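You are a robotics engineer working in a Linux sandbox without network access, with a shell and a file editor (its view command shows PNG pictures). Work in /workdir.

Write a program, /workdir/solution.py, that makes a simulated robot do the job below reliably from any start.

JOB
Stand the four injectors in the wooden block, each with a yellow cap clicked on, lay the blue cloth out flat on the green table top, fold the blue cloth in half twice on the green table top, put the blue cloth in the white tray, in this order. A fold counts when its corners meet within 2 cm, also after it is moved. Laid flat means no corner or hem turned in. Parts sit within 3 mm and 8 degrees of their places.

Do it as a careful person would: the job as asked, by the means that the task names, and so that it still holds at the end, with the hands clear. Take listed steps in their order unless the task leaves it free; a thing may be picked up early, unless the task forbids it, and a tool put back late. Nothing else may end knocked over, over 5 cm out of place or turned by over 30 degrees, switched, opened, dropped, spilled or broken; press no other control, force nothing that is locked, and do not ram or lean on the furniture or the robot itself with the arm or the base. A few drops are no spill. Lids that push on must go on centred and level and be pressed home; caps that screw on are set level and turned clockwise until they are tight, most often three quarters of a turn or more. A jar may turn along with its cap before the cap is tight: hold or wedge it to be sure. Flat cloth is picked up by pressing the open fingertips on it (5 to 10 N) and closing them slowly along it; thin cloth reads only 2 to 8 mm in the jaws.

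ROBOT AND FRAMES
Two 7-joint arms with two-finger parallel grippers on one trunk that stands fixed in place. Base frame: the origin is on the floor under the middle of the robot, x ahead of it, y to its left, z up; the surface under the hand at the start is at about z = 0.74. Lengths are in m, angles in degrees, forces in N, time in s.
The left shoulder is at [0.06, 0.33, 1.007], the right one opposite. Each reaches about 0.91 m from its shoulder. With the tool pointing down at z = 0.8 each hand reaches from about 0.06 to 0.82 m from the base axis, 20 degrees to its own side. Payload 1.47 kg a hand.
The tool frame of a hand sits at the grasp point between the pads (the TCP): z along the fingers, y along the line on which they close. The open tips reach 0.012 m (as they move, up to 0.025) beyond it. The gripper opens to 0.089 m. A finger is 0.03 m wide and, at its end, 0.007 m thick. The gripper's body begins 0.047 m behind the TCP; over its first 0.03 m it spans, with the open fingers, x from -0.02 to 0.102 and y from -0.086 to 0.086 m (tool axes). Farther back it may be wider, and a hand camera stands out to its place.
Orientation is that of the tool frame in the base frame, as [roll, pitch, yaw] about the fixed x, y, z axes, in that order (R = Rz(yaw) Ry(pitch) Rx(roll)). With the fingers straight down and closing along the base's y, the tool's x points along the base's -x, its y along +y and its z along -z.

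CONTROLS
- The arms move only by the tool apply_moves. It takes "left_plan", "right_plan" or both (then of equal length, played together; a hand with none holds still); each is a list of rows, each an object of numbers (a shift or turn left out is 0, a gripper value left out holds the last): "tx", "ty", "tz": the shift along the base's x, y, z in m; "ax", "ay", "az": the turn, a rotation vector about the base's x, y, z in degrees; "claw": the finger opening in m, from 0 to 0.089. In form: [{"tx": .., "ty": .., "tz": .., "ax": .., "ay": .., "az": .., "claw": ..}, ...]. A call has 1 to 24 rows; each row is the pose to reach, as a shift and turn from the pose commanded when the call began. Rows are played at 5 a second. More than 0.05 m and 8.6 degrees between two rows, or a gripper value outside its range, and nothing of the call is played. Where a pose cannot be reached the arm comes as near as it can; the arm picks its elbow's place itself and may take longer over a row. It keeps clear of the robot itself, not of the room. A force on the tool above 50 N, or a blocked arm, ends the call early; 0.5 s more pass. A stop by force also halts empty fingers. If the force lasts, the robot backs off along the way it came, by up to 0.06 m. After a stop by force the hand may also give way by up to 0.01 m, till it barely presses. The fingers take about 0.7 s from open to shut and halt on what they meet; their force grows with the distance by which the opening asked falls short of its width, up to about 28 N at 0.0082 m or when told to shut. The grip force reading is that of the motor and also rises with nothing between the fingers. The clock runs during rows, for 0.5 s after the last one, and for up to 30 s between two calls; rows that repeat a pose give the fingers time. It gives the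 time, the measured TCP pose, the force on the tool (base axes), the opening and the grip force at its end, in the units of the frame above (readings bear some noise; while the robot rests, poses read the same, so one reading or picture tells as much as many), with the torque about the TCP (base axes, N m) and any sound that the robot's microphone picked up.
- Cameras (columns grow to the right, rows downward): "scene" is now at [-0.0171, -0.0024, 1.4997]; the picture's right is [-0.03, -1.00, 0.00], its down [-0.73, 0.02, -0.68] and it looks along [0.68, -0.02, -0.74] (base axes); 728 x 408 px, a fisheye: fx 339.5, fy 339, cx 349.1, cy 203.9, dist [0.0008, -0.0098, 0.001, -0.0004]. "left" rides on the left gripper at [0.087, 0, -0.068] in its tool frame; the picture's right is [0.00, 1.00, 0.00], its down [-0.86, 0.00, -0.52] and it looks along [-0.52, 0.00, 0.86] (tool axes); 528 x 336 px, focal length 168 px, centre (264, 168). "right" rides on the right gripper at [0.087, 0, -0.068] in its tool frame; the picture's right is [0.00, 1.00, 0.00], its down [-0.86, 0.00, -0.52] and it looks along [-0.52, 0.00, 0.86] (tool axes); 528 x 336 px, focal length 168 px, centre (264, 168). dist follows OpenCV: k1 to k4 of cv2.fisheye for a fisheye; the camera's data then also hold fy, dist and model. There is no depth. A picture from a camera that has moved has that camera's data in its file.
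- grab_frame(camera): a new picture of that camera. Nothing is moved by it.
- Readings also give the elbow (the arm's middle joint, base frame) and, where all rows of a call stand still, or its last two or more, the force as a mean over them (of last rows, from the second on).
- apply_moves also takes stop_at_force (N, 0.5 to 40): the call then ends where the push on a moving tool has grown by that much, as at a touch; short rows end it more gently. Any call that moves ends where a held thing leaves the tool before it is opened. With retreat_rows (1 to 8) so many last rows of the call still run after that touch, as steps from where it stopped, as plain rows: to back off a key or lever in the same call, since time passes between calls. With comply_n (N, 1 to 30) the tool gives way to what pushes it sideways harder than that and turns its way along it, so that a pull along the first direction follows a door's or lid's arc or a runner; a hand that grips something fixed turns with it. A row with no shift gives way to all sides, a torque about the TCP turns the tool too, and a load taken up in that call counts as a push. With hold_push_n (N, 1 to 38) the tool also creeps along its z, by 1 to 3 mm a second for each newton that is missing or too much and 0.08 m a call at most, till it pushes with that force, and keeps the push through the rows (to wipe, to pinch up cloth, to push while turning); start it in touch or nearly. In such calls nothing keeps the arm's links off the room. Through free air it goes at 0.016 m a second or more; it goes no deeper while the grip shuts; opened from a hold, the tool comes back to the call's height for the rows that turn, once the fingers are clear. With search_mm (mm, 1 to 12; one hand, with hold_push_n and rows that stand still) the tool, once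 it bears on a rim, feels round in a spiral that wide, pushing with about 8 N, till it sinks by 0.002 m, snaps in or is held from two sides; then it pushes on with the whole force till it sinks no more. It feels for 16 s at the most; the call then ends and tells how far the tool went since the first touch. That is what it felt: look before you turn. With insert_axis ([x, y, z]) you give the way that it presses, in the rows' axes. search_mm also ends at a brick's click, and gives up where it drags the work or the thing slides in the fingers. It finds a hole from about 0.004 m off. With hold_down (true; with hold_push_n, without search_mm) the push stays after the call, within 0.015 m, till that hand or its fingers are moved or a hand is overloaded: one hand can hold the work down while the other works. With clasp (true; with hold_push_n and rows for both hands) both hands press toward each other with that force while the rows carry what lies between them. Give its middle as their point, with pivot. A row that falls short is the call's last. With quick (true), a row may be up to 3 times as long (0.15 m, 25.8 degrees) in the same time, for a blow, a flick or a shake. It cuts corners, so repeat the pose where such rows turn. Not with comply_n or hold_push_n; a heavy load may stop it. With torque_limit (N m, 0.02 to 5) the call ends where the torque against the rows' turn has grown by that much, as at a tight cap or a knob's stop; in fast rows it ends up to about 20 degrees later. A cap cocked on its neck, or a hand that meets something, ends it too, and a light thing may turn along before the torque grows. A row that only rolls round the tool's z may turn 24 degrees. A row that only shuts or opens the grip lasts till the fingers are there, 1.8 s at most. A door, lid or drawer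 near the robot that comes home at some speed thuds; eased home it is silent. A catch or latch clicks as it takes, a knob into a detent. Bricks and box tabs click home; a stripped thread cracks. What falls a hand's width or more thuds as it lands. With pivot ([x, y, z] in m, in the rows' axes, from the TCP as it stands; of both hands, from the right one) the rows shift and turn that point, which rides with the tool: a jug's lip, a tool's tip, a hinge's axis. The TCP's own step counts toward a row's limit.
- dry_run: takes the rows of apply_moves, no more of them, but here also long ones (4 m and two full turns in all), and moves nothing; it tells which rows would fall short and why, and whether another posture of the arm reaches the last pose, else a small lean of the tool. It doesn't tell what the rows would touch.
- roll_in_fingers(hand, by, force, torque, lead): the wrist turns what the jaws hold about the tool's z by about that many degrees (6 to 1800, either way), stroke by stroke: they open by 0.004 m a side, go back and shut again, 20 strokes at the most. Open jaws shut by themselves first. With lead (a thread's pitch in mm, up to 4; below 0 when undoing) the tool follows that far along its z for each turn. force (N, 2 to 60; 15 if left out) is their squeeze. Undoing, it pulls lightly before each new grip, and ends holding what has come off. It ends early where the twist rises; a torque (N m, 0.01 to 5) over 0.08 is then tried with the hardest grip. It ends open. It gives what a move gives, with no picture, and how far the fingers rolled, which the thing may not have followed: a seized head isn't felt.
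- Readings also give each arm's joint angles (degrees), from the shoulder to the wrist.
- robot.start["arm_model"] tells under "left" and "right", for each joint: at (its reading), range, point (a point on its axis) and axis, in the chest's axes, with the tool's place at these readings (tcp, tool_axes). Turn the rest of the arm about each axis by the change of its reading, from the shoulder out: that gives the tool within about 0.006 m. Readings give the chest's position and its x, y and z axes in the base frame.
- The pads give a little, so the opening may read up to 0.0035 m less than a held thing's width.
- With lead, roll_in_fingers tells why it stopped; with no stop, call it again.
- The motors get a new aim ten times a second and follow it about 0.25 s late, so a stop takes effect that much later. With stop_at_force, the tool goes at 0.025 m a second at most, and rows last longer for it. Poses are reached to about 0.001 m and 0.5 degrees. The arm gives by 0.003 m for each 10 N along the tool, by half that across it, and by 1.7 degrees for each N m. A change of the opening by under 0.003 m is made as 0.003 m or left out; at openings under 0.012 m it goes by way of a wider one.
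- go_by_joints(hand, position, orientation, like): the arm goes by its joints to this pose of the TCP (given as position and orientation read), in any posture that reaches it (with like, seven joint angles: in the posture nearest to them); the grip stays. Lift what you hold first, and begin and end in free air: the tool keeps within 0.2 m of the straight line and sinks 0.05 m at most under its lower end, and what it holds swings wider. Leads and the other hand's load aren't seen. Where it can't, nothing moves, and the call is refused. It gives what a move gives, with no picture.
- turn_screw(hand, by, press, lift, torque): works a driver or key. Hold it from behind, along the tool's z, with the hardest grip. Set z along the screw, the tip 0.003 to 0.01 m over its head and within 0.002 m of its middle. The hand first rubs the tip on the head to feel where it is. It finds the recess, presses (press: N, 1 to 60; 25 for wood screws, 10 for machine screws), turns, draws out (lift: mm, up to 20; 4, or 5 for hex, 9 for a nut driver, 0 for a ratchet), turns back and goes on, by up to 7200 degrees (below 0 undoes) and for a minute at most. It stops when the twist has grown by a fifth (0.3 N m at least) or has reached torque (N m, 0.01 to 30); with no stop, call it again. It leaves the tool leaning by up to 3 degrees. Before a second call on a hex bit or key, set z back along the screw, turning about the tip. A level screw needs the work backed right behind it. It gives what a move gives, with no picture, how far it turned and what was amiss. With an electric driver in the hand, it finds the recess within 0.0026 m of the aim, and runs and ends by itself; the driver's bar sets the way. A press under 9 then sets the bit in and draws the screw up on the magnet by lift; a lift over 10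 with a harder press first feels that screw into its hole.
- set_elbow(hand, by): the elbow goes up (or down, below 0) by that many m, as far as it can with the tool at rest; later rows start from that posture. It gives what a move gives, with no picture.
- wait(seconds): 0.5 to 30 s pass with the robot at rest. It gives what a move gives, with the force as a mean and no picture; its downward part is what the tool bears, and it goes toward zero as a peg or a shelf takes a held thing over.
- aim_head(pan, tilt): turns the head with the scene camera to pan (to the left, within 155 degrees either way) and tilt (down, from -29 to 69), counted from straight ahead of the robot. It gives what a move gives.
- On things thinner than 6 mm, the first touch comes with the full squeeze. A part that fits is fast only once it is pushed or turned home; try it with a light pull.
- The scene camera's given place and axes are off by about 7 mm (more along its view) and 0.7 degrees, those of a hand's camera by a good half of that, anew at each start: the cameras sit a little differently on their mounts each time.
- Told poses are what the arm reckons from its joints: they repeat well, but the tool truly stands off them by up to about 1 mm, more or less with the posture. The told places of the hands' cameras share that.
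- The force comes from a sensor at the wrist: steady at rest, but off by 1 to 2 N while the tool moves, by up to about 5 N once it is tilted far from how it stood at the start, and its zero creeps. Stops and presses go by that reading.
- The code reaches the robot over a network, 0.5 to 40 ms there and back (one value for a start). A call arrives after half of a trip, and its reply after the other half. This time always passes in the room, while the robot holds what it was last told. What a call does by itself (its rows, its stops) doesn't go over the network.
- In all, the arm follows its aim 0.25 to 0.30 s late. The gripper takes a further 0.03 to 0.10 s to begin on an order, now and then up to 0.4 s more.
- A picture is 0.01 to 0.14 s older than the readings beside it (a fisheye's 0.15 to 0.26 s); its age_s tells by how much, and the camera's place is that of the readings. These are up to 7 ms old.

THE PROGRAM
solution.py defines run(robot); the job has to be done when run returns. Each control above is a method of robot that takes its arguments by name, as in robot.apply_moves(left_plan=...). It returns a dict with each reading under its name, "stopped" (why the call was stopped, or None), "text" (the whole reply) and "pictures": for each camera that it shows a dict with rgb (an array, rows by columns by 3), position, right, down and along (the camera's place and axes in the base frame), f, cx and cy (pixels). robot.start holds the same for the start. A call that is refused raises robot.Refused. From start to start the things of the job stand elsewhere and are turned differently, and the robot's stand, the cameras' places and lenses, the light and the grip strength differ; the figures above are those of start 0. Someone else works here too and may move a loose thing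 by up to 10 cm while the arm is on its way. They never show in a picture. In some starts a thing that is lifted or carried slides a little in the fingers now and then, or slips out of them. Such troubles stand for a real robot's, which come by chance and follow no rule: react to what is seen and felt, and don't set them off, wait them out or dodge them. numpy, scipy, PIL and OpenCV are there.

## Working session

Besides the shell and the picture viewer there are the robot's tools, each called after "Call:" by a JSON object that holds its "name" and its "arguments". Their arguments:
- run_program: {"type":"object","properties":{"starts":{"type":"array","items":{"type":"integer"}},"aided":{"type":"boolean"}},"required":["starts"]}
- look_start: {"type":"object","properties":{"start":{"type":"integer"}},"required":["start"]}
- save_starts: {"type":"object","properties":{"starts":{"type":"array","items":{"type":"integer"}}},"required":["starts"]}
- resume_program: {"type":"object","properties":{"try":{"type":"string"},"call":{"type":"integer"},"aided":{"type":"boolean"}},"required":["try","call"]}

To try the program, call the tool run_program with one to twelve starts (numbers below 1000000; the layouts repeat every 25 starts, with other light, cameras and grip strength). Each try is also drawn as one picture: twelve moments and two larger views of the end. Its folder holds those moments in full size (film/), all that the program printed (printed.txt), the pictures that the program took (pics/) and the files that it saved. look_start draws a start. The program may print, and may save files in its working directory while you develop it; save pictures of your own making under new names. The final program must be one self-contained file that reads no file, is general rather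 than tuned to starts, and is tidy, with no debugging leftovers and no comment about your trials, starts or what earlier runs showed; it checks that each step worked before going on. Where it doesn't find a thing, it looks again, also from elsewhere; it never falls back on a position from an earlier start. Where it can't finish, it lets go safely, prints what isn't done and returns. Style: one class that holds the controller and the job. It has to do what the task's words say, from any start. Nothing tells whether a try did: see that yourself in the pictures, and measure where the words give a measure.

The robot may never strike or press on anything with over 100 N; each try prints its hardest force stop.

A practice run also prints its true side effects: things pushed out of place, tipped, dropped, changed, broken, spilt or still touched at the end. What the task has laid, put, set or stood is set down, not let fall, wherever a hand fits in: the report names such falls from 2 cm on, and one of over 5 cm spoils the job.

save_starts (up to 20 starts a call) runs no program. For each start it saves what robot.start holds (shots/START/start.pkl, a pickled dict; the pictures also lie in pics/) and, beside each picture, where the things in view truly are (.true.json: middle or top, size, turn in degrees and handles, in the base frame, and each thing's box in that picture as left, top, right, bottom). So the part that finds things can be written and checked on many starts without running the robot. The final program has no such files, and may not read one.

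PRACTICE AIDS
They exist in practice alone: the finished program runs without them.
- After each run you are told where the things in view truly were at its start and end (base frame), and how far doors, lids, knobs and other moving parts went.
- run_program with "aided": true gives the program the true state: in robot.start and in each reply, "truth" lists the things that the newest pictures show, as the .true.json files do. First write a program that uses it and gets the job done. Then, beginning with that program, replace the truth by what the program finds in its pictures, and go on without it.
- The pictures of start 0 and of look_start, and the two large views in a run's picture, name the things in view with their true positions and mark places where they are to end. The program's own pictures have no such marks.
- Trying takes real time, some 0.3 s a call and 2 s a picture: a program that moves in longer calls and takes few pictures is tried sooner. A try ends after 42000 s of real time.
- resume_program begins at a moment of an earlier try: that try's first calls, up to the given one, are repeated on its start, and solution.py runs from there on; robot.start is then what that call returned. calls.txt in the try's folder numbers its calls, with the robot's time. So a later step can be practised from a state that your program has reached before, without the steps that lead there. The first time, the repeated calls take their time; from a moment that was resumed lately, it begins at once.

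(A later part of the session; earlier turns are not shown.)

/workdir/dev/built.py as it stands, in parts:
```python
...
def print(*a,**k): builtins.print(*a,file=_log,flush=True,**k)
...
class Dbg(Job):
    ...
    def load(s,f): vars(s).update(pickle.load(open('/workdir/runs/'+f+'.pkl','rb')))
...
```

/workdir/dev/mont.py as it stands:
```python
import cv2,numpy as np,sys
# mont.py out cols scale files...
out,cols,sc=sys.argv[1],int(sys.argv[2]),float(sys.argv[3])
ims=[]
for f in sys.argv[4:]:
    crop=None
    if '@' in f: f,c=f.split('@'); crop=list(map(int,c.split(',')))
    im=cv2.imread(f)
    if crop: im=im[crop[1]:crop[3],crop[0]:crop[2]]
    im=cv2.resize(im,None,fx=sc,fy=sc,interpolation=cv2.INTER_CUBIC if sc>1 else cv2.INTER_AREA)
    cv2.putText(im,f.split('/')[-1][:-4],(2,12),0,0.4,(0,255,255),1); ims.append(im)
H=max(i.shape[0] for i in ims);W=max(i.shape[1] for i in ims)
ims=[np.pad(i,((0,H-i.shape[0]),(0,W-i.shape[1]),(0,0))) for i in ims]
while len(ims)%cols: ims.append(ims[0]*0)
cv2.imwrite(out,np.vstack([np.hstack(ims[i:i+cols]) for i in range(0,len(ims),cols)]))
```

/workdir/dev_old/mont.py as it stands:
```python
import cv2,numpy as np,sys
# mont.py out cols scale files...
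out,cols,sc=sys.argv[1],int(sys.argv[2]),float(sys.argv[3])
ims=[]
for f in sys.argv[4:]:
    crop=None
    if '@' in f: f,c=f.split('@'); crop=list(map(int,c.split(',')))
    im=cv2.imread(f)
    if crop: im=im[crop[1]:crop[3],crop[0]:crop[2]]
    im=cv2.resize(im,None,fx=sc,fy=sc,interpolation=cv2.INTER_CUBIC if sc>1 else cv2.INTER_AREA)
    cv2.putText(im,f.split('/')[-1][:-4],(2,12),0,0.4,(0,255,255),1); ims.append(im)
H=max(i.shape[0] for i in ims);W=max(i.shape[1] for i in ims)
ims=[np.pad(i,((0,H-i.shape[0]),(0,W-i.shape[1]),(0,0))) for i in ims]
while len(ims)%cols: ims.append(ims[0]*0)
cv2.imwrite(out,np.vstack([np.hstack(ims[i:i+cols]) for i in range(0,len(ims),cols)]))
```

```bash
cd /workdir && cat dev/04_finding.py dev/05_planning.py
```

```text
# ---------------------------------------------------------------------- finding things

def ramp(value, low, high):
    return np.clip((value - low) / (high - low), 0, 1)


def enclosed(mask):
    return (ndimage.binary_fill_holes(mask) & ~mask).astype(np.float32)


def read_colours(view):
    """Give a view a map for each colour that tells things apart."""
    red, blue = tints(cv2.GaussianBlur(view.rgb, (0, 0), 0.6))
    view.light = view.rgb.mean(axis=-1)
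    grey = np.exp(-(red ** 2 + blue ** 2) / 0.15 ** 2)
    yellow = ramp(-blue - red, 0.25, 0.45) * ramp(-blue, 0.3, 0.42) * ramp(red, -0.16, -0.06) * ramp(view.light, 10, 20)
    view.maps = {"injector": ramp(grey, 0.15, 0.6) * (1 - ramp(-red - blue, 0.09, 0.2) * ramp(-red, -0.02, 0.04)),
                 "cap": np.maximum(cv2.morphologyEx(yellow, cv2.MORPH_CLOSE, np.ones((3, 3))), enclosed(yellow > 0.5)),
                 "steel": ramp(grey, 0.15, 0.6) * ramp(view.light, 55, 85),
                 "wood": np.exp(-((red - 0.3) ** 2 + (blue + 0.37) ** 2) / 0.17 ** 2) * ramp(view.light, 35, 60),
                 "blue": ramp(blue, 0.08, 0.2) * ramp(-red, 0.05, 0.15),
                 "green": is_green(view.rgb).astype(np.float32)}
    return view


def evidence(views, colour, places):
    """How much of a colour the views show at these places, and how many of them see each."""
    total = count = 0.0
    for view in views:
        pixels = project(view, places)
        seen = sample(view.free, pixels)
        total, count = total + seen * sample(view.maps[colour], pixels), count + seen
    return total / np.maximum(count, 0.5), count


def box_pattern(name, places):
    """Weights for the colour at places on the level of a box's top, in the box's axes."""
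    half = np.array(SIZES[name][:2]) / 2
    beyond = (np.abs(places[..., :2]) - half).max(axis=-1)
    parts = [((beyond < 0) & (beyond > (-0.012 if name == "basket" else -1)), 1.0), ((beyond > 0) & (beyond < 0.012), -0.6)]
    if name in ("block", "rack"):
        hole = np.hypot(places[..., :1], places[..., 1:2] - HOLES).min(axis=-1) < HOLE_RADIUS
        parts = [(parts[0][0] & ~hole, 1.0), parts[1], (hole, -0.6 if name == "block" else -0.1)]
    return sum(mask * weight / mask.sum() for mask, weight in parts).astype(np.float32)


def fit_edges(views, name, box):
    """The box moved till the outline of its top lies on edges of the pictures, and how clear these edges are."""
    run = np.linspace(-0.85, 0.85, 24)
    sides = [(normal, np.roll(normal, 1)) for normal in np.array([(1, 0), (-1, 0), (0, 1), (0, -1)], float)]
    points = [at((normal + part * along) * box.half[:2], 0) for normal, along in sides for part in run]
    normals = [at(normal, 0) for normal, _ in sides for _ in run]
    if name in ("block", "rack"):
        for hole, angle in product(HOLES, range(0, 360, 30)):
            points.append([0, hole, 0] + heading(angle) * HOLE_RADIUS)
            normals.append(heading(angle))
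    points, normals = np.array(points), np.array(normals)

    def moved(change):
        return make_box(box.top + at(change, 0) * 0.001, box.yaw + change[2] * 0.5, 2 * box.half)

    def dullness(change, reach):
        trial = moved(change)
        pairs = trial.top + np.stack([points + normals * reach, points - normals * reach]) @ trial.turn.T
        total = count = 0.0
        for view in views:
            pixels = project(view, pairs)
            (outer, inner), seen = sample(view.rgb, pixels), sample(view.free, pixels).min(axis=0)
            contrast = np.linalg.norm(outer - inner, axis=1) / (np.linalg.norm(outer + inner, axis=1) + 40)
            total, count = total + seen @ np.sqrt(contrast), count + seen.sum()
        return -total / max(count, len(points) / 2)

    change = np.zeros(3)
    for reach, stride in ((0.003, 2.5), (0.001, 0.8)):
        simplex = change + np.vstack([np.zeros(3), np.eye(3) * stride])
        fit = minimize(dullness, change, args=(reach,), method="Nelder-Mead",
                       options={"initial_simplex": simplex, "xatol": 0.05, "fatol": 1e-3})
        change = fit.x
    return moved(change), -fit.fun + np.mean([dullness(change + off, 0.001) for off in ([5, 5, 0], [-5, -5, 0])])


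def find_box(views, name, middle, reach, turns=range(-90, 90, 4)):
    """The box of this name whose top lies on the level of the middle and within reach of it, with its scores."""
    colour = {"block": "wood", "rack": "steel", "tray": "steel", "basket": "blue"}[name]
    step = 0.002 if name in ("block", "rack") else 0.004
    radius = np.hypot(*SIZES[name][:2]) / 2 + 0.015
    grid, patch = level_grid(middle, np.add(reach, radius), step), level_grid(np.zeros(3), radius, step)
    shown, best = evidence(views, colour, grid)[0].astype(np.float32), (-np.inf, None)
    for yaw in turns:
        score = cv2.matchTemplate(shown, box_pattern(name, patch @ spin(UP * np.radians(yaw))), cv2.TM_CCORR)
        if score.max() > best[0]:
            row, column = np.add(np.unravel_index(np.argmax(score), score.shape), len(patch) // 2)
            best = (float(score.max()), make_box(grid[row, column], yaw, SIZES[name]))
    box, clearness = fit_edges(views, name, best[1])
    box.match, box.clearness = best[0], clearness
    return box


def table_edges(views, middle):
    """The lines (normal and offset) that bound the green top in front and on the right."""
    grid = level_grid(middle, (0.55, 0.9), 0.004)
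    green = ndimage.binary_opening(evidence(views, "green", grid)[0] > 0.45, iterations=2)
    labels, count = ndimage.label(green)
    if count == 0:
        raise Trouble("the green table top is not in view")
    largest = green & (np.bincount(labels[green])[labels] > 150)
    corners = cv2.boxPoints(cv2.minAreaRect(grid[largest][:, :2].astype(np.float32))).astype(float)
    normals = np.array([unit(a + b - 2 * corners.mean(axis=0)) for a, b in zip(corners, np.roll(corners, 1, axis=0))])
    return np.column_stack([normals, (normals * corners).sum(axis=1)])[normals.sum(axis=1) < 0]


def inside_by(edges, places):
    """How far places lie inside the table's edges."""
    return (edges[:, 2] - np.asarray(places)[..., :2] @ edges[:, :2].T).min(axis=-1)


def prepare(view, scene):
    """Work out for each pixel how far it can see, and whether an injector would stand out there."""
    directions = rays(view, np.dstack(np.indices(view.free.shape)[::-1]))
    view.directions = directions / np.linalg.norm(directions, axis=-1, keepdims=True)
    depths = {name: entry_depth(make_box(box.top + UP * 0.001, box.yaw, 2 * box.half + 0.003), view.place, view.directions)
              for name, box in scene.boxes.items() if name != "board"}
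    rack = scene.boxes["rack"]
    solid = [entry_depth(box, view.place, view.directions) for box in (scene.boxes["board"], *rack_parts(rack))]
    view.depth = np.minimum.reduce([depths["block"], depths["basket"], *solid]).clip(0, 9).astype(np.float32)
    ground = view.place + directions * (scene.table - view.place[2]) / np.minimum(directions[..., 2:], -1e-3)
    plain = np.isinf(depths["rack"]) & np.isinf(depths["tray"]) & (inside_by(scene.edges, ground) > 0.008)
    view.telling = {"injector": view.free & plain, "cap": view.free.copy()}


def window(view, thing, margin):
    """The rows and columns of the pixels that pass near a thing, and how far outside it they pass."""
    pixels = project(view, skin_of(thing))
    spare = margin * view.f / max((thing.place - view.place) @ view.axes[:, 2], 0.05) + 1
    low = np.clip(pixels.min(axis=0) - spare, 0, view.free.shape[::-1]).astype(int)
    high = np.clip(pixels.max(axis=0) + spare + 1, 0, view.free.shape[::-1]).astype(int)
    rows, columns = np.mgrid[low[1]:high[1], low[0]:high[0]].reshape(2, -1)
    outside = outline_distance(thing, view.place, view.directions[rows, columns])
    return rows[outside < margin], columns[outside < margin], outside[outside < margin]


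def claim(views, thing):
    """Take the pixels of a known thing out of the search for others."""
    for view in views:
        rows, columns, _ = window(view, thing, 0.002)
        for kind, telling in view.telling.items():
            telling[rows, columns] &= (view.maps[kind][rows, columns] > 0.5) & (kind != thing.kind)


def fit_outline(views, thing, vary, count):
    """The thing, changed by vary, whose outline agrees best with its colour in the views."""
    patches = []
    for view in views:
        rows, columns, _ = window(view, thing, 0.007)
        distance = np.linalg.norm(thing.place - view.place)
        use = view.telling[thing.kind][rows, columns] & (view.depth[rows, columns] > distance - 0.008)
        if use.sum() > 10:
            patches.append((view.place, view.directions[rows[use], columns[use]], 0.45 * distance / view.f,
                            view.maps[thing.kind][rows[use], columns[use]]))
    if not patches:
        return make_thing(thing.kind, thing.place, thing.axis)
    shown = np.concatenate([patch[3] for patch in patches])

    def drawn(change):
        trial = vary(thing, change)
        return np.concatenate([0.5 - 0.5 * np.tanh(outline_distance(trial, origin, directions) / (2 * blur))
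                               for origin, directions, blur, _ in patches])

    fit = least_squares(lambda change: np.r_[drawn(change - 10) - shown, 0.05 * (change - 10)], np.full(count, 10.0),
                        diff_step=0.02, ftol=1e-3, xtol=1e-3, max_nfev=15)
    model = drawn(fit.x - 10)
    fitted = vary(thing, fit.x - 10)
    fitted.misfit = ((model - shown) ** 2).sum() / max(model.sum(), 1.0)
    fitted.seen = model.sum() > 60
    fitted.sound = fitted.seen and model @ shown > 0.75 * (model @ model) and fitted.misfit < 0.42
    return fitted


def freely(thing, change):
    frame = frame_of(thing.axis)
    return make_thing(thing.kind, thing.place + change[:3] * 0.001, thing.axis + frame[:, :2] @ change[3:] * 0.03)


def on_its_level(thing, change):
    return make_thing(thing.kind, thing.place + at(change, 0) * 0.001, spin(UP * change[2] * 0.1) @ thing.axis)


def best_guess(views, scene, origin, direction):
    """The injector on a ray that agrees best with the views."""
    axes = np.array([heading(turn) * np.cos(rise) + UP * np.sin(rise) for rise in np.radians([-30, -15, -3, 8, 22, 37, 52, 66, 79, 90])
                     for turn in np.linspace(0, 360, max(int(40 * np.cos(rise)), 1), endpoint=False)])
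    spots = origin + np.outer((scene.table + np.arange(0.012, 0.125, 0.006) - origin[2]) / direction[2], direction)
    places = spots[:, None, None] - np.arange(-0.02, 0.031, 0.008)[:, None, None] * axes
    axes = np.broadcast_to(axes, places.shape).reshape(-1, 3)
    places = places.reshape(-1, 3)
    height = places[:, 2] - depth_below("injector", axes[:, 2]) - scene.table
    perched = (axes[:, 2] > 0.85) & (box_distance(scene.boxes["block"], places - 0.04 * axes) < 0.003)
    keep = (height > -0.005) & ((height < 0.018) | perched)
    places, axes = places[keep], axes[keep]
    marks = np.array([(along, 0, 1) for along in (-41, -33, 33, 41)] + [(along, side, 1) for along in (-24, -12, 0, 12, 24) for side in (-6, 6)]
                     + [(along, side, -0.5) for along in (-36, -18, 0, 18, 36) for side in (-17, 17)] + [(-53, 0, -1), (53, 0, -1)])
    total = np.zeros(len(places))
    for view in views:
        sight = places - view.place
        distance = np.linalg.norm(sight, axis=1, keepdims=True)
        across = np.cross(axes, sight / distance)
        sine = np.linalg.norm(across, axis=1, keepdims=True) + 1e-6
        pixels = project(view, places[:, None] + 0.001 * (marks[:, :1] * axes[:, None] + marks[:, 1:2] * (across / sine)[:, None]))
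        told = sample(view.telling["injector"], pixels) * (sample(view.depth, pixels) > distance - 0.012)
        grey, steel = sample(view.maps["injector"], pixels), sample(view.maps["steel"], pixels)
        told[:, -2:] *= sine > 0.4
        total += (told * np.where(marks[:, 2] > 0, 2 * grey - 1, marks[:, 2] * grey)).sum(axis=1)
        total += ((told * (2 * steel - grey))[:, 4:14] @ np.sign(marks[4:14, 0])) * 0.3 * sine[:, 0]
    best = np.argmax(total)
    return make_thing("injector", places[best], axes[best])


def supports(scene, place):
    """The levels on which a thing at this place may rest."""
    board = scene.boxes["board"]
    beyond = (np.abs((place - board.top) @ board.turn) - board.half)[:2].max()
    return [level for level, fits in ((scene.table, beyond > -0.004), (board.top[2], beyond < 0.004)) if fits]


def fit_injector(views, scene, guess):
    """The injector near a guess; one that lies flat is held to the level on which it lies."""
    found = fit_outline(views, fit_outline(views, guess, freely, 5), freely, 5)
    gaps = found.place[2] - depth_below("injector", found.axis[2]) - np.array(supports(scene, found.place))
    propped = min(box_distance(box, skin_of(found)).min() for box in scene.boxes.values()) < 0.01
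    unreal = gaps.max() < -0.005 or gaps.min() > 0.005 and not propped
    if unreal or abs(found.axis[2]) < 0.17:
        eye = min((view.place for view in views), key=lambda place: np.linalg.norm(place - found.place))
        starts = [eye + (found.place - eye) * (level + 0.0124 - eye[2]) / (found.place[2] - eye[2]) for level in supports(scene, found.place)]
        flat = min((fit_outline(views, make_thing("injector", start, found.axis * [1, 1, 0]), on_its_level, 3) for start in starts),
                   key=lambda fit: fit.misfit)
        if unreal or flat.misfit < 1.25 * found.misfit + 0.03:
            found = flat
    shine = evidence(views, "steel", found.place + np.outer([0.004, 0.012, 0.02, 0.028], found.axis))[0].max()
    found.sound = found.sound and shine > 0.3 and inside_by(scene.edges, found.place) > 0
    return found


def fit_cap(views, scene, spots):
    """The cap near one of these spots, standing, upside down or on its side."""
    fits = [fit_outline(views, make_thing("cap", at(spot, level + depth_below("cap", axis[2])), axis), on_its_level, 3)
            for spot, level in spots for axis in (UP, heading(0), heading(60), heading(120))]
    cap = min(fits, key=lambda fit: fit.misfit)
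    frame = frame_of(cap.axis)[:, :2].T
    ring = np.array([heading(angle)[:2] for angle in range(0, 360, 45)]) @ frame
    shade = {}
    for end in (1, -1):
        face, votes = cap.place + end * 0.007 * cap.axis, [(0.0, 0.02)]
        for view in views:
            sight = view.place - face
            facing, (bore, rim) = end * unit(sight) @ cap.axis, project(view, face + np.stack([ring * 0.003, ring * 0.0072]))
            if facing > 0.25 and sample(view.free, bore).min() > 0.9 and sample(view.depth, bore).min() > np.linalg.norm(sight):
                darker = 1 - sample(view.light, bore).mean() / max(np.median(sample(view.light, rim)), 1.0)
                votes.append((darker - 0.15, facing ** 2 * (0.15 / np.linalg.norm(sight)) ** 2))
        shade[end] = np.dot(*np.transpose(votes))
    cap.sure = abs(shade[1] - shade[-1])
    if shade[1] > shade[-1]:
        cap.axis = -cap.axis
    return cap


def find_loose(views, scene, kind, wanted):
    """Things of a kind that lie or stand about, found by explaining the thickest patches of their colour."""
    found, spent = [], [np.zeros(view.free.shape, np.uint8) for view in views]
    for _ in range(wanted + 8):
        seeds = []
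        for view, used in zip(views, spent):
            reach = (scene.table + 0.015 - view.place[2]) / np.minimum(view.directions[..., 2], -1e-3)
            ground = view.place + view.directions * reach[..., None]
            open_ground = (np.abs(ground[..., :2] - scene.area[0]) < scene.area[1]).all(axis=-1) & (view.depth > reach - 0.06)
            patch = (cv2.blur(view.maps[kind], (3, 3)) > 0.5) & view.telling[kind] & open_ground & (used == 0)
            thickness = cv2.distanceTransform(patch.astype(np.uint8), cv2.DIST_L2, 3) * reach.clip(0, 0.4) / view.f
            seeds.append((thickness.max(), np.unravel_index(np.argmax(thickness), thickness.shape)))
        index = int(np.argmax([seed[0] for seed in seeds]))
        view, (thickness, (row, column)) = views[index], seeds[index]
        if len(found) == wanted or thickness < (0.005 if kind == "injector" else 0.003):
            break
        cv2.circle(spent[index], (int(column), int(row)), 12, 1, -1)
        if kind == "injector":
            thing = fit_injector(views, scene, best_guess(views, scene, view.place, view.directions[row, column]))
        else:
            spots = [(on_level(view, [column, row], level + 0.008), level) for level in (scene.table, scene.boxes["board"].top[2])]
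            spots = [(spot, level) for spot, level in spots if level in supports(scene, spot)] or spots
            thing = fit_cap(views, scene, spots)
        if DEBUG > 1: print('   try', kind, thing.place, thing.axis, 'mis %.2f' % thing.misfit, thing.sound, index, row, column)
        if thing.sound:
            found.append(thing)
            claim(views, thing)
    return found


def clutter(views, hole):
    """How uneven the top looks round a hole in the views that see it best: an injector in it always hides some."""
    ring = np.array([heading(angle) * radius for angle in range(0, 360, 15) for radius in (0.0125, 0.015)])
    spreads = []
    for view in views:
        pixels = project(view, hole + ring)
        if sample(view.free, pixels).min() > 0.9 and unit(view.place - hole)[2] < 0.99:
            colours = np.log(sample(view.rgb, pixels) + 10)
            spreads.append(np.quantile(np.linalg.norm(colours - np.median(colours, axis=0), axis=1), 0.85))
    return float(np.mean(sorted(spreads)[:2])) if spreads else np.inf

# ---------------------------------------------------------------------- room for the hand

def lattice(xs, ys, zs):
    return np.array(list(product(xs, ys, zs)), float)


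@lru_cache(maxsize=None)
def gripper_points(opening):
    """Points on the fingers, body, camera and wrist of a hand, in tool axes."""
    profile = [(0, 7, 15), (4, 7, 15), (8, 7, 15), (13, 12, 15), (21, 12, 15), (29, 12, 15), (38, 13, 15),
               (45, 17, 14), (52, 26, 10), (58, 35, 9), (65, 45, 9), (80, 38, 9)]
    fingers = [(part * wide, side * (opening / 2 + out), tip_reach(opening) - back)
               for back, thick, wide in np.array(profile) / 1000 for side in (1, -1) for out in (0, thick)
               for part in (-1, -0.5, 0, 0.5, 1)]
    ring = np.array([heading(angle) for angle in range(0, 360, 18)])
    square = ring / np.abs(ring).max(axis=1, keepdims=True)
    return np.vstack([fingers, lattice(np.linspace(-0.024, 0.026, 5), np.linspace(-0.051, 0.051, 9), [-0.047]),
                      *[square * [wide, 0.052, 0] - UP * back for wide, back in ((0.029, 0.065), (0.032, 0.085), (0.037, 0.12))],
                      *[ring * wide - UP * back for wide, back in ((0.05, 0.16), (0.05, 0.21), (0.065, 0.26), (0.065, 0.31))],
                      lattice([-0.06, -0.045], [-0.02, 0, 0.02], [-0.072, -0.093, -0.115]),
                      lattice([0.068, 0.083, 0.098], np.linspace(-0.022, 0.022, 4), [-0.058, -0.09]),
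                      lattice([0.112], [-0.022, 0, 0.022], [-0.08])])


def obstacles(scene, *left_out):
    """What a hand must keep clear of: each with its distance function and its bounds."""
    boxes = {name: box for name, box in scene.boxes.items() if not any(box is other for other in left_out)}
    solid = [box for name, box in boxes.items() if name not in ("rack", "board")] + scene.heaps
    solid += rack_parts(boxes["rack"]) if "rack" in boxes else []
    if "board" in boxes:
        solid.append(make_box(boxes["board"].top - UP * 0.001, boxes["board"].yaw, SIZES["board"]))
    if "basket" in boxes:
        basket = boxes["basket"]
        solid += [make_box(basket.top + UP * high, basket.yaw, 2 * basket.half + [-2 * inset, -2 * inset, high])
                  for high, inset in ((0.045, 0.035), (0.11, 0.08))]
    things = [thing for thing in scene.things if not any(thing is other for other in left_out)]
    parts = [(box_distance, box, np.abs(box.turn) @ box.half) for box in solid]
    parts += [(thing_distance, thing, np.abs(thing.axis) * PROFILES[thing.kind].max() + 0.012) for thing in things]
    return Record(floor=scene.table - 0.001, parts=parts,
                  ceiling=max((shape.place[2] + bounds[2] for _, shape, bounds in parts), default=scene.table))


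def clearance(room, points):
    """The least distance of each set of points from all obstacles, up to 0.02 m."""
    flat = points.reshape(-1, 3)
    least = np.minimum(flat[:, 2] - room.floor, 0.02)
    low_down = np.flatnonzero(flat[:, 2] < room.ceiling + 0.02)
    x, y, z = np.ascontiguousarray(flat[low_down].T)
    for distance, shape, bounds in room.parts:
        near = low_down[(z < shape.place[2] + bounds[2] + 0.02) & (np.abs(x - shape.place[0]) < bounds[0] + 0.02)
                        & (np.abs(y - shape.place[1]) < bounds[1] + 0.02)]
        if len(near):
            least[near] = np.minimum(least[near], distance(shape, flat[near]))
    return least.reshape(points.shape[:-1]).min(axis=-1)


def placed(points, poses):
    return np.array([place + points @ axes.T for place, axes in poses])


def hold_attitudes():
    """Tool axes in a thing's frame, by turn about its axis: closing across it at each lean, then along it both ways."""
    across = [spin(np.radians([0, lean, 0])) @ DOWN for lean in range(-180, 180, 10)]
    along = [spin(np.radians([0, 94, 0])) @ spin(UP * np.radians(quarter)) for quarter in (90, -90)]
    return np.array([[spin(UP * np.radians(turn)) @ axes for axes in across + along] for turn in range(0, 360, 15)])


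def holds(kind):
    """Ways to have a thing between the pads: across or endwise, where along it, how far aside, how deep, how wide."""
    asides = (0, 0.005, -0.005, 0.01, -0.01)
    if kind == "cap":
        spots = [(endwise, 0.0, aside, 0.014 if endwise else 0.017, 0.3 * endwise + abs(aside) * 25) for endwise in (0, 1) for aside in asides]
        spots += [(0, 0.0, side * aside, 0.017, cost) for side in (1, -1) for aside, cost in ((0.012, 1.2), (0.0135, 2.0))]
        ways = product(spots, ((0.004, 0), (0.002, 0.1), (0.0005, 0.3)), ((0.012, 0), (0.006, 0.3)))
    else:
        across = [(0, along, 0, wide, cost) for along, wide, cost in
                  ((0.019, 0.025, 0), (0.012, 0.025, 0.05), (0.026, 0.025, 0.4), (0, 0.025, 0.3), (-0.02, 0.019, 0.5),
                   (0.033, 0.025, 1.5), (-0.029, 0.019, 1.5), (0.038, 0.025, 2.5), (-0.036, 0.019, 2.5))]
        ways = [*product(across, ((0.009, 0), (0.006, 0.15), (0.003, 0.5)), ((0.014, 0), (0.007, 0.3))),
                *product([(1, 0.0075, aside, 0.075, 0.9 + abs(aside) * 40) for aside in asides], [(-0.001, 0)], [(0.012, 0)])]
    return [Record(endwise=endwise, along=along, local=np.array([aside, 0, tip_reach(wide) - depth]), width=wide,
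                   opening=round(wide + spare, 4), cost=one + two + three)
            for (endwise, along, aside, wide, one), (depth, two), (spare, three) in ways]


def hold_pose(thing, axes, hold):
    return thing.place + thing.axis * hold.along - axes @ hold.local, axes


def hold_costs(room, thing, axes, ways, least):
    """What each way of holding costs for want of room, with the hand there and on its way out."""
    endwise, slanted = abs(axes[:, 1] @ thing.axis) > 0.5, abs(axes[:, 2] @ thing.axis) > 0.3
    free = np.array([hold.endwise == endwise and not (slanted and hold.along < -0.01) for hold in ways]) * 0.02
    turned = {opening: gripper_points(opening) @ axes.T for opening in {hold.opening for hold in ways}}
    bodies = np.array([hold_pose(thing, axes, hold)[0] + turned[hold.opening] for hold in ways])
    for back, rise in ((0, 0), (0.008, 0), (0.02, 0), (0.04, 0), (0.04, 0.015), (0.04, 0.03)):
        open_ways = free > least
        if open_ways.any():
            free[open_ways] = np.minimum(free[open_ways], clearance(room, bodies[open_ways] + (UP * rise - axes[:, 2] * back)))
    return np.where(free > least, 1 - np.minimum(free / 0.005, 1), np.inf)


def attitude_costs(axes, azimuth):
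    """A first guess at how awkward tool axes are: tilted, rolled or twisted far from the arm's direction."""
    tilt = np.degrees(np.arccos(np.clip(-axes[..., 2, 2], -1, 1)))
    ahead = axes[..., 0] + np.cross(axes[..., 1], -UP)
    twist = np.abs(wrap(np.degrees(np.arctan2(ahead[..., 1], ahead[..., 0])) - azimuth))
    cost = 0.5 * (tilt / 45) ** 2 + 1.5 * np.abs(axes[..., 2, 1]) + twist / 900 + np.maximum(twist - 115, 0) / 60
    return np.where((tilt < 63) & (twist < 165), cost, np.inf)
```

```bash
cd /workdir && cat dev/dbg.py dev/e13.py dev/build.py dev/off.py; for s in 53 60 62; do ./lg2.sh 029_start$s | tail -4; done
```

```text
import time, pickle, builtins, os
np.set_printoptions(precision=4,suppress=True,linewidth=200,legacy='1.25')
_log=open('log.txt','w')
def print(*a,**k): builtins.print(*a,file=_log,flush=True,**k)
START=int(os.getcwd().split('start')[-1]) if 'start' in os.getcwd() else 0
DEBUG=1
class Dbg(Job):
    truth=None; n=0; limit=900; dumps=0
    def call(s,name,**k):
        s.n+=1
        if s.n>s.limit: raise RuntimeError('call limit')
        o=Job.call(s,name,**k)
        if o.get('truth'):
            s.truth=o['truth']
            for t in s.truth: s.seen[t['name'],tuple(t.get('centre',()))]=t
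        if o.get('stopped') and not k.get('stop_at_force'): print('  #%d STOP'%s.n,name,o['stopped'])
        for line in o['text'].split('\n'):
            if line.strip() and line!='taken' and not line.startswith(('stopped in','left_','right_','clock','chest','head pan','left joints','right joints','truth')): print('  #%d TEXT'%s.n,line[:300])
        return o
    def follow(s,paths,**k):
        ok=Job.follow(s,paths,**k)
        if not ok and not s.state.get('stopped'):
            for h in paths: print('  #%d SHORT'%s.n,h,paths[h][-1][0],s.position(h),s.joints(h))
        return ok
    def true(s,n): return [t for t in (s.truth or s.robot.start.get('truth') or []) if t['name']==n]
    def survey(s):
        Job.survey(s); sc=s.scene; b=sc.boxes['board'].top
        T=[t for t in s.seen.values()] if s.truth else []
        I=lambda v:'(%s)'%','.join('%d'%round(x) for x in v)
        out=[]
        for t in sc.things:
            if t.seat[0]=='loose':
                e=''
                c=[x for x in T if t.kind in x['name'] and 'board' not in x['name']]
                if c:
                    x=min(c,key=lambda x:np.linalg.norm(t.place-x['centre'])); d=np.linalg.norm(t.place-x['centre'])
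                    if 0.03>d>0.0045: e+='!err%d'%(d*1000)
                    if abs(np.degrees(np.arccos(np.clip(t.axis[2],-1,1)))-x['tilt'])>12 and d<0.03: e+='!tilt%d'%x['tilt']
                out.append(t.kind[0]+I((t.place-b)*1000)+('^' if t.axis[2]>.9 else 'v' if t.axis[2]<-.9 else '%d'%bearing(t.axis))+e)
        print('#%d S%d blk%s%.0f'%(s.n,len(sc.views),I((sc.boxes['block'].top-b)[:2]*1000),sc.boxes['block'].yaw),''.join(t.kind[0]+t.seat[0][0]+str(t.seat[1]) for t in sc.things if t.seat[0]!='loose'),*out)
        if s.dumps<getattr(s,'maxdumps',0) or len(sc.things)!=8 and s.dumps<3:
            s.dumps+=1; pickle.dump(dict(pics=[v.picture for v in sc.views],mount=s.mounts['left'],gain=s.gains['left'],truth=T,boxes=sc.boxes,edges=sc.edges,area=sc.area,heaps=sc.heaps,things=sc.things),open('survey%d.pkl'%s.n,'wb'))
        s.seen={}; s.save()
    def save(s):
        sc=Record(**{k:v for k,v in vars(s.scene).items() if k!='views'})
        pickle.dump(dict({k:v for k,v in vars(s).items() if k not in ('robot','state','scene','seen','truth','n','limit')},scene=sc),open('st%d.pkl'%s.n,'wb'))
    def load(s,f): vars(s).update(pickle.load(open('/workdir/runs/'+f+'.pkl','rb')))
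    def take(s,p):
        A=lambda m:'(%d,%d,%d)'%tuple(Rotation.from_matrix(m@DOWN).as_euler('ZYX',degrees=True).round()); I=lambda v:'(%s)'%','.join('%d'%round(x*1000) for x in v); b=s.scene.boxes['board'].top
        print('  #%d TAKE'%s.n,p.thing.kind[0]+I(p.thing.place-b),'c%.1f'%p.cost,A(p.axes),'->',A(p.axes_there),I(p.goal.place-b),'E'*p.hold.endwise,I([p.hold.along,p.hold.local[0],p.hold.opening]))
        return Job.take(s,p)
    seen={}
    def pic(s,c): return s.call('grab_frame',camera=c)['pictures'][c]
    def cl(s,tag='',cam='scene'):
        s.pic(cam)
        for c in s.true('blue cloth'):
            print('#%d %.1f %s'%(s.n,s.state['clock'],tag),c['own_corners'],c['lies_open'],c['top_z'],'w',s.width('left'),s.width('right'))
            return np.array(c['own_corners'])
def spread(k): return max(np.linalg.norm(a-b) for a in k for b in k)
def run(robot):
    j=Dbg(robot); j.limit=1000
    try:
        j.set_up(); print({k:(b.top.round(3),round(b.yaw,1)) for k,b in j.scene.boxes.items()},j.scene.heaps and j.scene.heaps[0].top)
        j.stand_injectors(); print('DONE',j.n,j.state['clock'])
    except Exception:
        import traceback; print(traceback.format_exc())
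import sys,glob
parts=sorted(glob.glob('/workdir/dev/[0-9][0-9]_*.py'))
s=''.join(open(p).read() for p in parts)
if len(sys.argv)>1:
    s=s.replace('\ndef run(robot):','\ndef run_final(robot):')
    s+='\n'+open('/workdir/dev/dbg.py').read()+'\n'+open(sys.argv[1]).read()
open('/workdir/solution.py','w').write(s)
open('/workdir/dev/built.py','w').write(s)
import pickle,time,sys,glob,json
DEBUG=1
exec(''.join(open(p).read() for p in sorted(glob.glob('/workdir/dev/[0-9][0-9]_*.py'))))
np.set_printoptions(precision=3,suppress=True,linewidth=200)
class R: start=pickle.load(open('/workdir/shots/0/start.pkl','rb'))
def synth(bx,by,things,blk=(-8,0),tray=(0.26,-0.06),basket=0):
    j=Job(R); sc=j.scene; b=np.array([bx,by,0.752])
    sc.boxes={'block':make_box(b+[blk[0]/1000,blk[1]/1000,0.05],0,SIZES['block']),'rack':make_box(b+[0.09,0,0.048],0,SIZES['rack']),'tray':make_box(b+[*tray,0.01],0,SIZES['tray']),'basket':make_box(b+[-0.01,0.272+basket,0.033],0,SIZES['basket'])}
    j.place_board(); sc.edges=np.array([[-1,0,-(bx-0.16)],[0,-1,-(by-0.785)]]); sc.views=[]
    for k,p,a in things:
        sc.things.append(make_thing({'i':'injector','c':'cap'}[k],b+np.array(p)/1000,UP if a=='^' else -UP if a=='v' else heading(a)))
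    return j
A=lambda m:'(%d,%d,%d)'%tuple(Rotation.from_matrix(m@DOWN).as_euler('ZYX',degrees=True).round())
def show(p):
    print(None if p is None else ('c%.1f'%p.cost,A(p.axes),A(p.axes_there),p.goal.place,p.goal.axis,vars(p.hold)))
def pic(run,n):
    f=glob.glob('/workdir/runs/%s/pics/%03d_*.json'%(run,n))[0]; p=json.load(open(f)); p['rgb']=cv2.imread(f[:-4]+'png')[...,::-1]; return p
def nums(run,cam='left'): return sorted(int(f.split('/')[-1].split('_')[0]) for f in glob.glob('/workdir/runs/%s/pics/*_%s.png'%(run,cam)))
def state(run,n):
    j=Job(R); vars(j).update(pickle.load(open('/workdir/runs/%s/st%d.pkl'%(run,n),'rb'))); j.scene.views=[]; return j
def tile(ims,cols,sc=1,name='/workdir/pics/m.png'):
    ims=[np.clip(i if i.ndim==3 else np.dstack([i]*3),0,255).astype(np.uint8) for i in ims]
    ims=[cv2.resize(i,None,fx=sc,fy=sc,interpolation=cv2.INTER_CUBIC if sc>1 else cv2.INTER_AREA) for i in ims]
    H=max(i.shape[0] for i in ims);W=max(i.shape[1] for i in ims)
    ims=[np.pad(i,((0,H-i.shape[0]),(0,W-i.shape[1]),(0,0))) for i in ims]
    while len(ims)%cols: ims.append(ims[0]*0)
    cv2.imwrite(name,np.vstack([np.hstack(ims[i:i+cols]) for i in range(0,len(ims),cols)])[...,::-1])
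 press [0.0005 -0.0004 -0.0013] heard: snap
 #666 SHORT left [0.4223 0.2079 0.9353] [0.4197 0.2091 0.9248] [18.3 -14.3 0.4 139.2 -0.2 55.2 -72.9]
#684 S6 blk(-10,3)-2 ib0cb0ib1cb1ib2cb2ib3cb3 n0
DONE 684 1388.2
 if s.n>s.limit: raise RuntimeError('call limit')
 ^^^^^^^^^^^^^^^^^^^^^^^^^^^^^^^^
RuntimeError: call limit

 if s.n>s.limit: raise RuntimeError('call limit')
 ^^^^^^^^^^^^^^^^^^^^^^^^^^^^^^^^
RuntimeError: call limit
```

```bash
cd /workdir && ./lg2.sh 029_start64 380 470; sed -n 425,440p runs/029_start64/calls.txt | cut -c1-260; ls runs/029_start64 runs/029_start64/film
```

```text
== 029_start64
#408 S8 blk(-65,1)-1 ib0 n7
 #427 TAKE i(64,56,12) c3.7 (-29,0,-15) -> (48,0,0) (15,-330,0) (33,0,39)
 #435 TEXT heard: thud
 #436 TEXT heard: thud, thud, thud, thud
425 806.6 s apply_moves
426 807.6 s wait
427 807.6 s grab_frame
428 812.9 s apply_moves
429 814.7 s apply_moves
430 815.7 s wait
431 815.8 s grab_frame
432 818.7 s apply_moves
433 819.7 s apply_moves
434 821.9 s apply_moves
435 824.7 s apply_moves
436 830.0 s apply_moves
437 834.4 s apply_moves
438 835.9 s apply_moves
439 836.8 s apply_moves
440 838.4 s apply_moves
runs/029_start64:
calls.txt
film
film.png
log.txt
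pics
printed.txt
solution.py
st137.pkl
st191.pkl
st253.pkl
st307.pkl
st354.pkl
st408.pkl
st474.pkl
st529.pkl
st570.pkl
st627.pkl
st675.pkl
st734.pkl
st788.pkl
st80.pkl
st850.pkl
st923.pkl
st982.pkl
survey474.pkl
survey529.pkl
survey570.pkl

runs/029_start64/film:
00_0s.png
01_53s.png
02_93s.png
03_171s.png
04_282s.png
05_441s.png
06_621s.png
07_864s.png
08_1070s.png
09_1322s.png
10_1549s.png
11_1890s.png
```

```bash
cd /workdir && ./lg2.sh 029_start60 | cut -c1-150 | head -90
```

```text
== 029_start60
#74 S6 blk(-8,0)-0 ir2ir3 i(50,4,12)-111 i(-91,-115,0)-9 c(-127,25,7)^ c(-96,68,7)^ c(-100,109,-4)106 c(31,93,8)-91!tilt0 n6
 refit cap [0.0022 -0.0019 0.] [0.0036 1. 0.] mis 0.26 sure 0.00 True
 #90 TAKE i(90,-23,50) c0.2 (45,10,0) -> (15,10,0) (-8,69,52) (19,0,39)
 sink 0.0004 [0. -0.3 -1.4] 0.0244
#117 S6 blk(-8,0)-0 ib0ir3 n6
 refit cap [0.0022 -0.0013 0.] [0.0047 1. 0.] mis 0.31 sure 0.00 True
 refit cap [0.0009 -0.0013 -0.0015] [0. 0. 1.] mis 0.09 sure 0.11 True
 #137 TAKE c(32,91,7) c1.0 (15,10,0) -> (-30,10,0) (15,-195,-5) (0,-5,29)
#168 S6 blk(-8,0)-0 ib0ir3 c(13,-195,-4)68!tilt0 n6
 refit cap [0.0018 -0.0019 0.] [-0.0037 1. 0.] mis 0.31 sure 0.00 True
 refit cap [0.0002 0.0032 0.] [0.0383 0.9993 0.] mis 0.28 sure 0.00 True
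 #184 TAKE i(90,-69,50) c0.3 (-15,10,0) -> (-45,10,0) (-8,23,52) (19,0,39)
 sink -0.0004 [-0.5 0. -2.] 0.0244
#212 S6 blk(-8,0)-0 ib0ib1 n6
 refit cap [0.002 -0.0014 0.] [-0.064 0.998 0.] mis 0.28 sure 0.00 True
 refit cap [0.0014 -0.0008 0.] [0. 0. 1.] mis 0.15 sure 0.08 False
#252 S6 blk(-8,0)-0 ib0ib1 n6
 refit cap [0.0021 -0.0019 0.] [-0.0925 0.9957 0.] mis 0.32 sure 0.00 True
 refit cap [-0.0001 0.0031 0.] [0.048 0.9988 0.] mis 0.28 sure 0.00 True
 refit cap [0.001 -0.0004 0.] [0. 0. 1.] mis 0.13 sure 0.08 False
 #271 TAKE c(-96,69,7) c1.1 (30,20,0) -> (-15,20,0) (90,-180,-5) (0,10,29)
#305 S6 blk(-8,0)-0 ib0ib1 c(90,-181,-5)^ n6
 refit cap [0.0019 -0.0024 0.] [-0.0103 0.9999 0.] mis 0.27 sure 0.00 True
 slide block [-0.055 0.0001 -0.] 0.0093 [0.4239 0.3259 0.8102]
#349 S6 blk(-63,-1)-1 ib0ib1 n6
 #356 TAKE i(51,5,12) c3.8 (70,-30,0) -> (-116,-30,0) (165,-255,0) (33,0,32)
 no hold 0.0 stopped in row 5 (left hand): the held thing left the tool
#385 S6 blk(-63,0)-1 ib0ib1 i(59,4,12)-117 n6
 refit cap [0.0013 -0.001 0.] [0.0159 0.9999 0.] mis 0.28 sure 0.00 True
 slide basket [-0. 0.04 0.] 0.0182 [0.4136 0.455 0.799]
#426 S6 blk(-63,-1)-1 ib0ib1 n6
 #443 TAKE c(-98,107,-4) c4.1 (-93,-10,0) -> (-120,-10,0) (75,-255,-3) (0,14,29)
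#475 S6 blk(-63,0)-1 ib0ib1 c(74,-253,-4)-116 n6
 #481 TAKE i(57,3,12) c4.8 (-116,40,0) -> (-115,40,0) (180,-255,0) (33,0,32)
 hover [0.0091 0.0352 0.] mis 0.12 False
 no hold 0.0185 None
#508 S6 blk(-63,-1)-1 ib0ib1 n6
 refit inj [-0.0069 -0.0189 0.] [-0.5622 -0.827 0.] mis 0.58 sure 0.00 False
#532 S6 blk(-63,-1)-1 ib0ib1 i(32,-51,12)64!err5 n6
 #539 TAKE i(33,-49,12) c1.1 (66,10,0) -> (-115,10,0) (180,-255,0) (-20,0,33)
 no hold 0.0252 None
#568 S6 blk(-63,-1)-1 ib0ib1 n6
 #575 TAKE i(31,-45,12) c2.1 (67,-30,0) -> (-45,60,0) (-63,-24,52) (19,0,39)
 sink 0.0033 [0.9 0.2 -0.1] 0.0221
#605 S6 blk(-63,0)-1 ib0ib1ib2 n5
 slide block [0.0544 0.0006 -0.] 0.0093 [0.3688 0.3249 0.8102]
 slide basket [0.0001 -0.0401 -0.] 0.02 [0.4135 0.4951 0.799]
#638 S6 blk(-11,-2)-1 ib0ib1ib2 n5
 #645 TAKE i(-89,-116,0) c1.7 (-100,30,-4) -> (-42,15,-4) (0,-330,0) E (8,0,87)
 hover [0.0024 0.0109 0.] mis 0.28 False
#668 S6 blk(-11,-1)-1 ib0ib1ib2 n5
 #676 TAKE i(-89,-116,0) c1.8 (81,-30,4) -> (-42,15,4) (0,-330,0) E (8,0,87)
#705 S6 blk(-11,-1)-1 ib0ib1ib2 i(-2,-331,0)-132 n5
 #711 TAKE i(-1,-331,0) c2.0 (48,-30,0) -> (-30,60,0) (-12,-70,52) (19,0,39)
 sink 0.0292 [-0.3 -0.2 -0.2] 0.0248
 sink 0.0158 [1. 0.1 -2.3] 0.0221
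 sink 0.0155 [0. 0.1 -3.7] 0.0221
 sink 0.0131 [1. -1. -1.4] 0.0221
#760 S6 blk(-15,-3)1 ib0ib1ib2 i(3,-396,0)42 n5
 #766 TAKE i(3,-396,0) c1.9 (-137,-30,0) -> (-30,60,0) (-14,-72,52) (19,0,39)
 sink 0.0297 [-1.1 0.7 -0.4] 0.0248
 sink 0.0037 [-0.6 0.3 0.6] 0.0244
#802 S6 blk(-14,-4)1 ib0ib1ib2ib3 n4
 refit cap [0.0016 -0.0013 -0.0015] [0. 0. 1.] mis 0.15 sure 0.30 True
 #806 TAKE c(14,-196,-5) c0.5 (-30,10,0) -> (15,10,0) (-16,65,94) (0,0,29)
 cap touch [0. 0.0001 0.0096]
 #818 TEXT heard: snap
 cap search [0.0006 -0.0007 -0.0013] [0.2 0.6 1.5]
 press [0.0003 -0.0004 -0.001] heard: snap
#843 S6 blk(-14,-4)1 ib0cb0ib1ib2ib3 n3
 #846 TAKE c(90,-183,-5) c0.4 (-15,10,0) -> (0,10,0) (-15,19,94) (0,0,29)
 cap touch [0.0006 -0.0002 0.0077]
 cap search [-0.0002 0.0004 -0.0006] [-0.9 -0.6 9.2]
 #864 TEXT heard: snap
 press [-0.0005 0.0005 0.0001] heard: snap
 #865 SHORT left [0.4163 0.3456 0.9368] [0.4144 0.3457 0.9272] [-144.3 24.2 144.1 142.9 -16.4 58.2 -77.7]
#885 S6 blk(-14,-4)1 ib0cb0ib1cb1ib2ib3 n2
 refit cap [0.0022 0.0008 -0.0015] [0. 0. 1.] mis 0.18 sure 0.10 True
 #889 TAKE c(-125,25,7) c1.7 (60,20,0) -> (0,20,0) (-14,-27,94) (0,10,29)
 cap touch [0.0009 -0.0003 0.0005]
 #905 TEXT heard: snap
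 press [0.0008 -0.0006 0.0001] heard: snap
 #906 SHORT left [0.4187 0.2982 0.9364] [0.4162 0.2989 0.9275] [-121.7 29.4 130.8 141.7 -25. 61.1 -63.1]
#927 S6 blk(-14,-3)1 ib0cb0ib1cb1ib2cb2ib3 n1
 refit cap [0.001 -0.0006 0.] [0.486 0.8739 0.] mis 0.15 sure 0.00 True
 refit cap [-0. 0.0003 0.] [-0.4757 -0.8796 -0.] mis 0.17 sure 0.10 True
 #936 TAKE c(74,-255,-4) c1.9 (62,-60,0) -> (-30,10,0) (75,-255,-2) (0,-10,29)
#967 S6 blk(-14,-3)1 ib0cb0ib1cb1ib2cb2ib3 n1
 #970 TAKE c(78,-258,-5) c2.2 (-30,10,0) -> (-120,-60,0) (75,-255,1) (0,-5,29)
```

```bash
cd /workdir && ls runs/029_start64/pics | awk -F_ '{print $1}' | tr '\n' ' ' | cut -c1-900; python3 - <<'E'
import glob,json
for f in sorted(glob.glob('/workdir/runs/029_start64/pics/*.json')):
    d=json.load(open(f))
    n=int(f.split('/')[-1].split('_')[0])
    if 400<n<480: print(f.split('/')[-1], [round(x,3) for x in d['position']], d.get('clock'))
E
```

```text
000 000 000 000 000 000 007 007 009 009 015 015 018 018 022 022 026 026 029 029 033 033 041 041 045 045 048 048 052 052 055 055 059 059 063 063 067 067 073 073 077 077 080 080 084 084 087 087 091 091 095 095 098 098 1003 1003 1015 1015 1018 1018 1022 1022 1025 1025 1028 1028 102 102 1031 1031 1034 1034 1037 1037 1040 1040 1043 1043 1046 1046 1049 1049 1052 1052 1055 1055 1058 1058 105 105 1062 1062 1064 1064 109 109 115 115 118 118 122 122 125 125 141 141 144 144 147 147 151 151 154 154 157 157 161 161 164 164 168 168 171 171 176 176 179 179 182 182 186 186 189 189 200 200 203 203 207 207 210 210 213 213 216 216 220 220 224 224 228 228 231 231 234 234 239 239 242 242 245 245 248 248 252 252 256 256 269 269 272 272 275 275 279 279 282 282 285 285 288 288 291 291 295 295 298 298 301 301 305 305 309 309 312 312 315 315 327 327 330 330 333 333 336 336 339 339 342 342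 346 346 349 349 353 353 
403_left.json [0.505, 0.332, 0.905] None
406_left.json [0.578, 0.215, 0.905] None
409_left.json [0.466, 0.388, 0.942] None
412_left.json [0.329, 0.387, 0.968] None
416_left.json [0.602, 0.301, 0.904] None
419_left.json [0.48, 0.365, 0.904] None
423_left.json [0.442, 0.39, 0.893] None
434_left.json [0.39, 0.327, 1.042] None
437_left.json [0.526, 0.346, 1.042] None
440_left.json [0.525, 0.237, 1.042] None
443_left.json [0.501, 0.106, 1.041] None
446_left.json [0.5, -0.023, 1.041] None
449_left.json [0.5, -0.133, 1.042] None
452_left.json [0.401, 0.196, 1.042] None
455_left.json [0.62, 0.276, 0.991] None
460_left.json [0.505, 0.332, 0.904] None
463_left.json [0.577, 0.215, 0.904] None
466_left.json [0.468, 0.388, 0.941] None
469_left.json [0.329, 0.387, 0.968] None
472_left.json [0.483, 0.365, 0.904] None
475_left.json [0.605, 0.297, 0.904] None
479_left.json [0.606, 0.335, 0.89] None
```

```bash
cd /workdir && ls runs/029_start64/pics | grep png | awk -F_ '$1>470 && $1<540' | tr '\n' ' '; R=runs/029_start64/pics; python3 dev/mont.py pics/m.png 2 1 $R/479_left.png $(ls $R/*_left.png | awk -F/ '{split($4,a,"_"); if (a[1]>479 && a[1]<515) print}' | head -5)
```

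```text
472_left.png 475_left.png 479_left.png 493_left.png 496_left.png 499_left.png 502_left.png 505_left.png 509_left.png 512_left.png 515_left.png 518_left.png 521_left.png 524_left.png 529_left.png 532_left.png 538_left.png 
```

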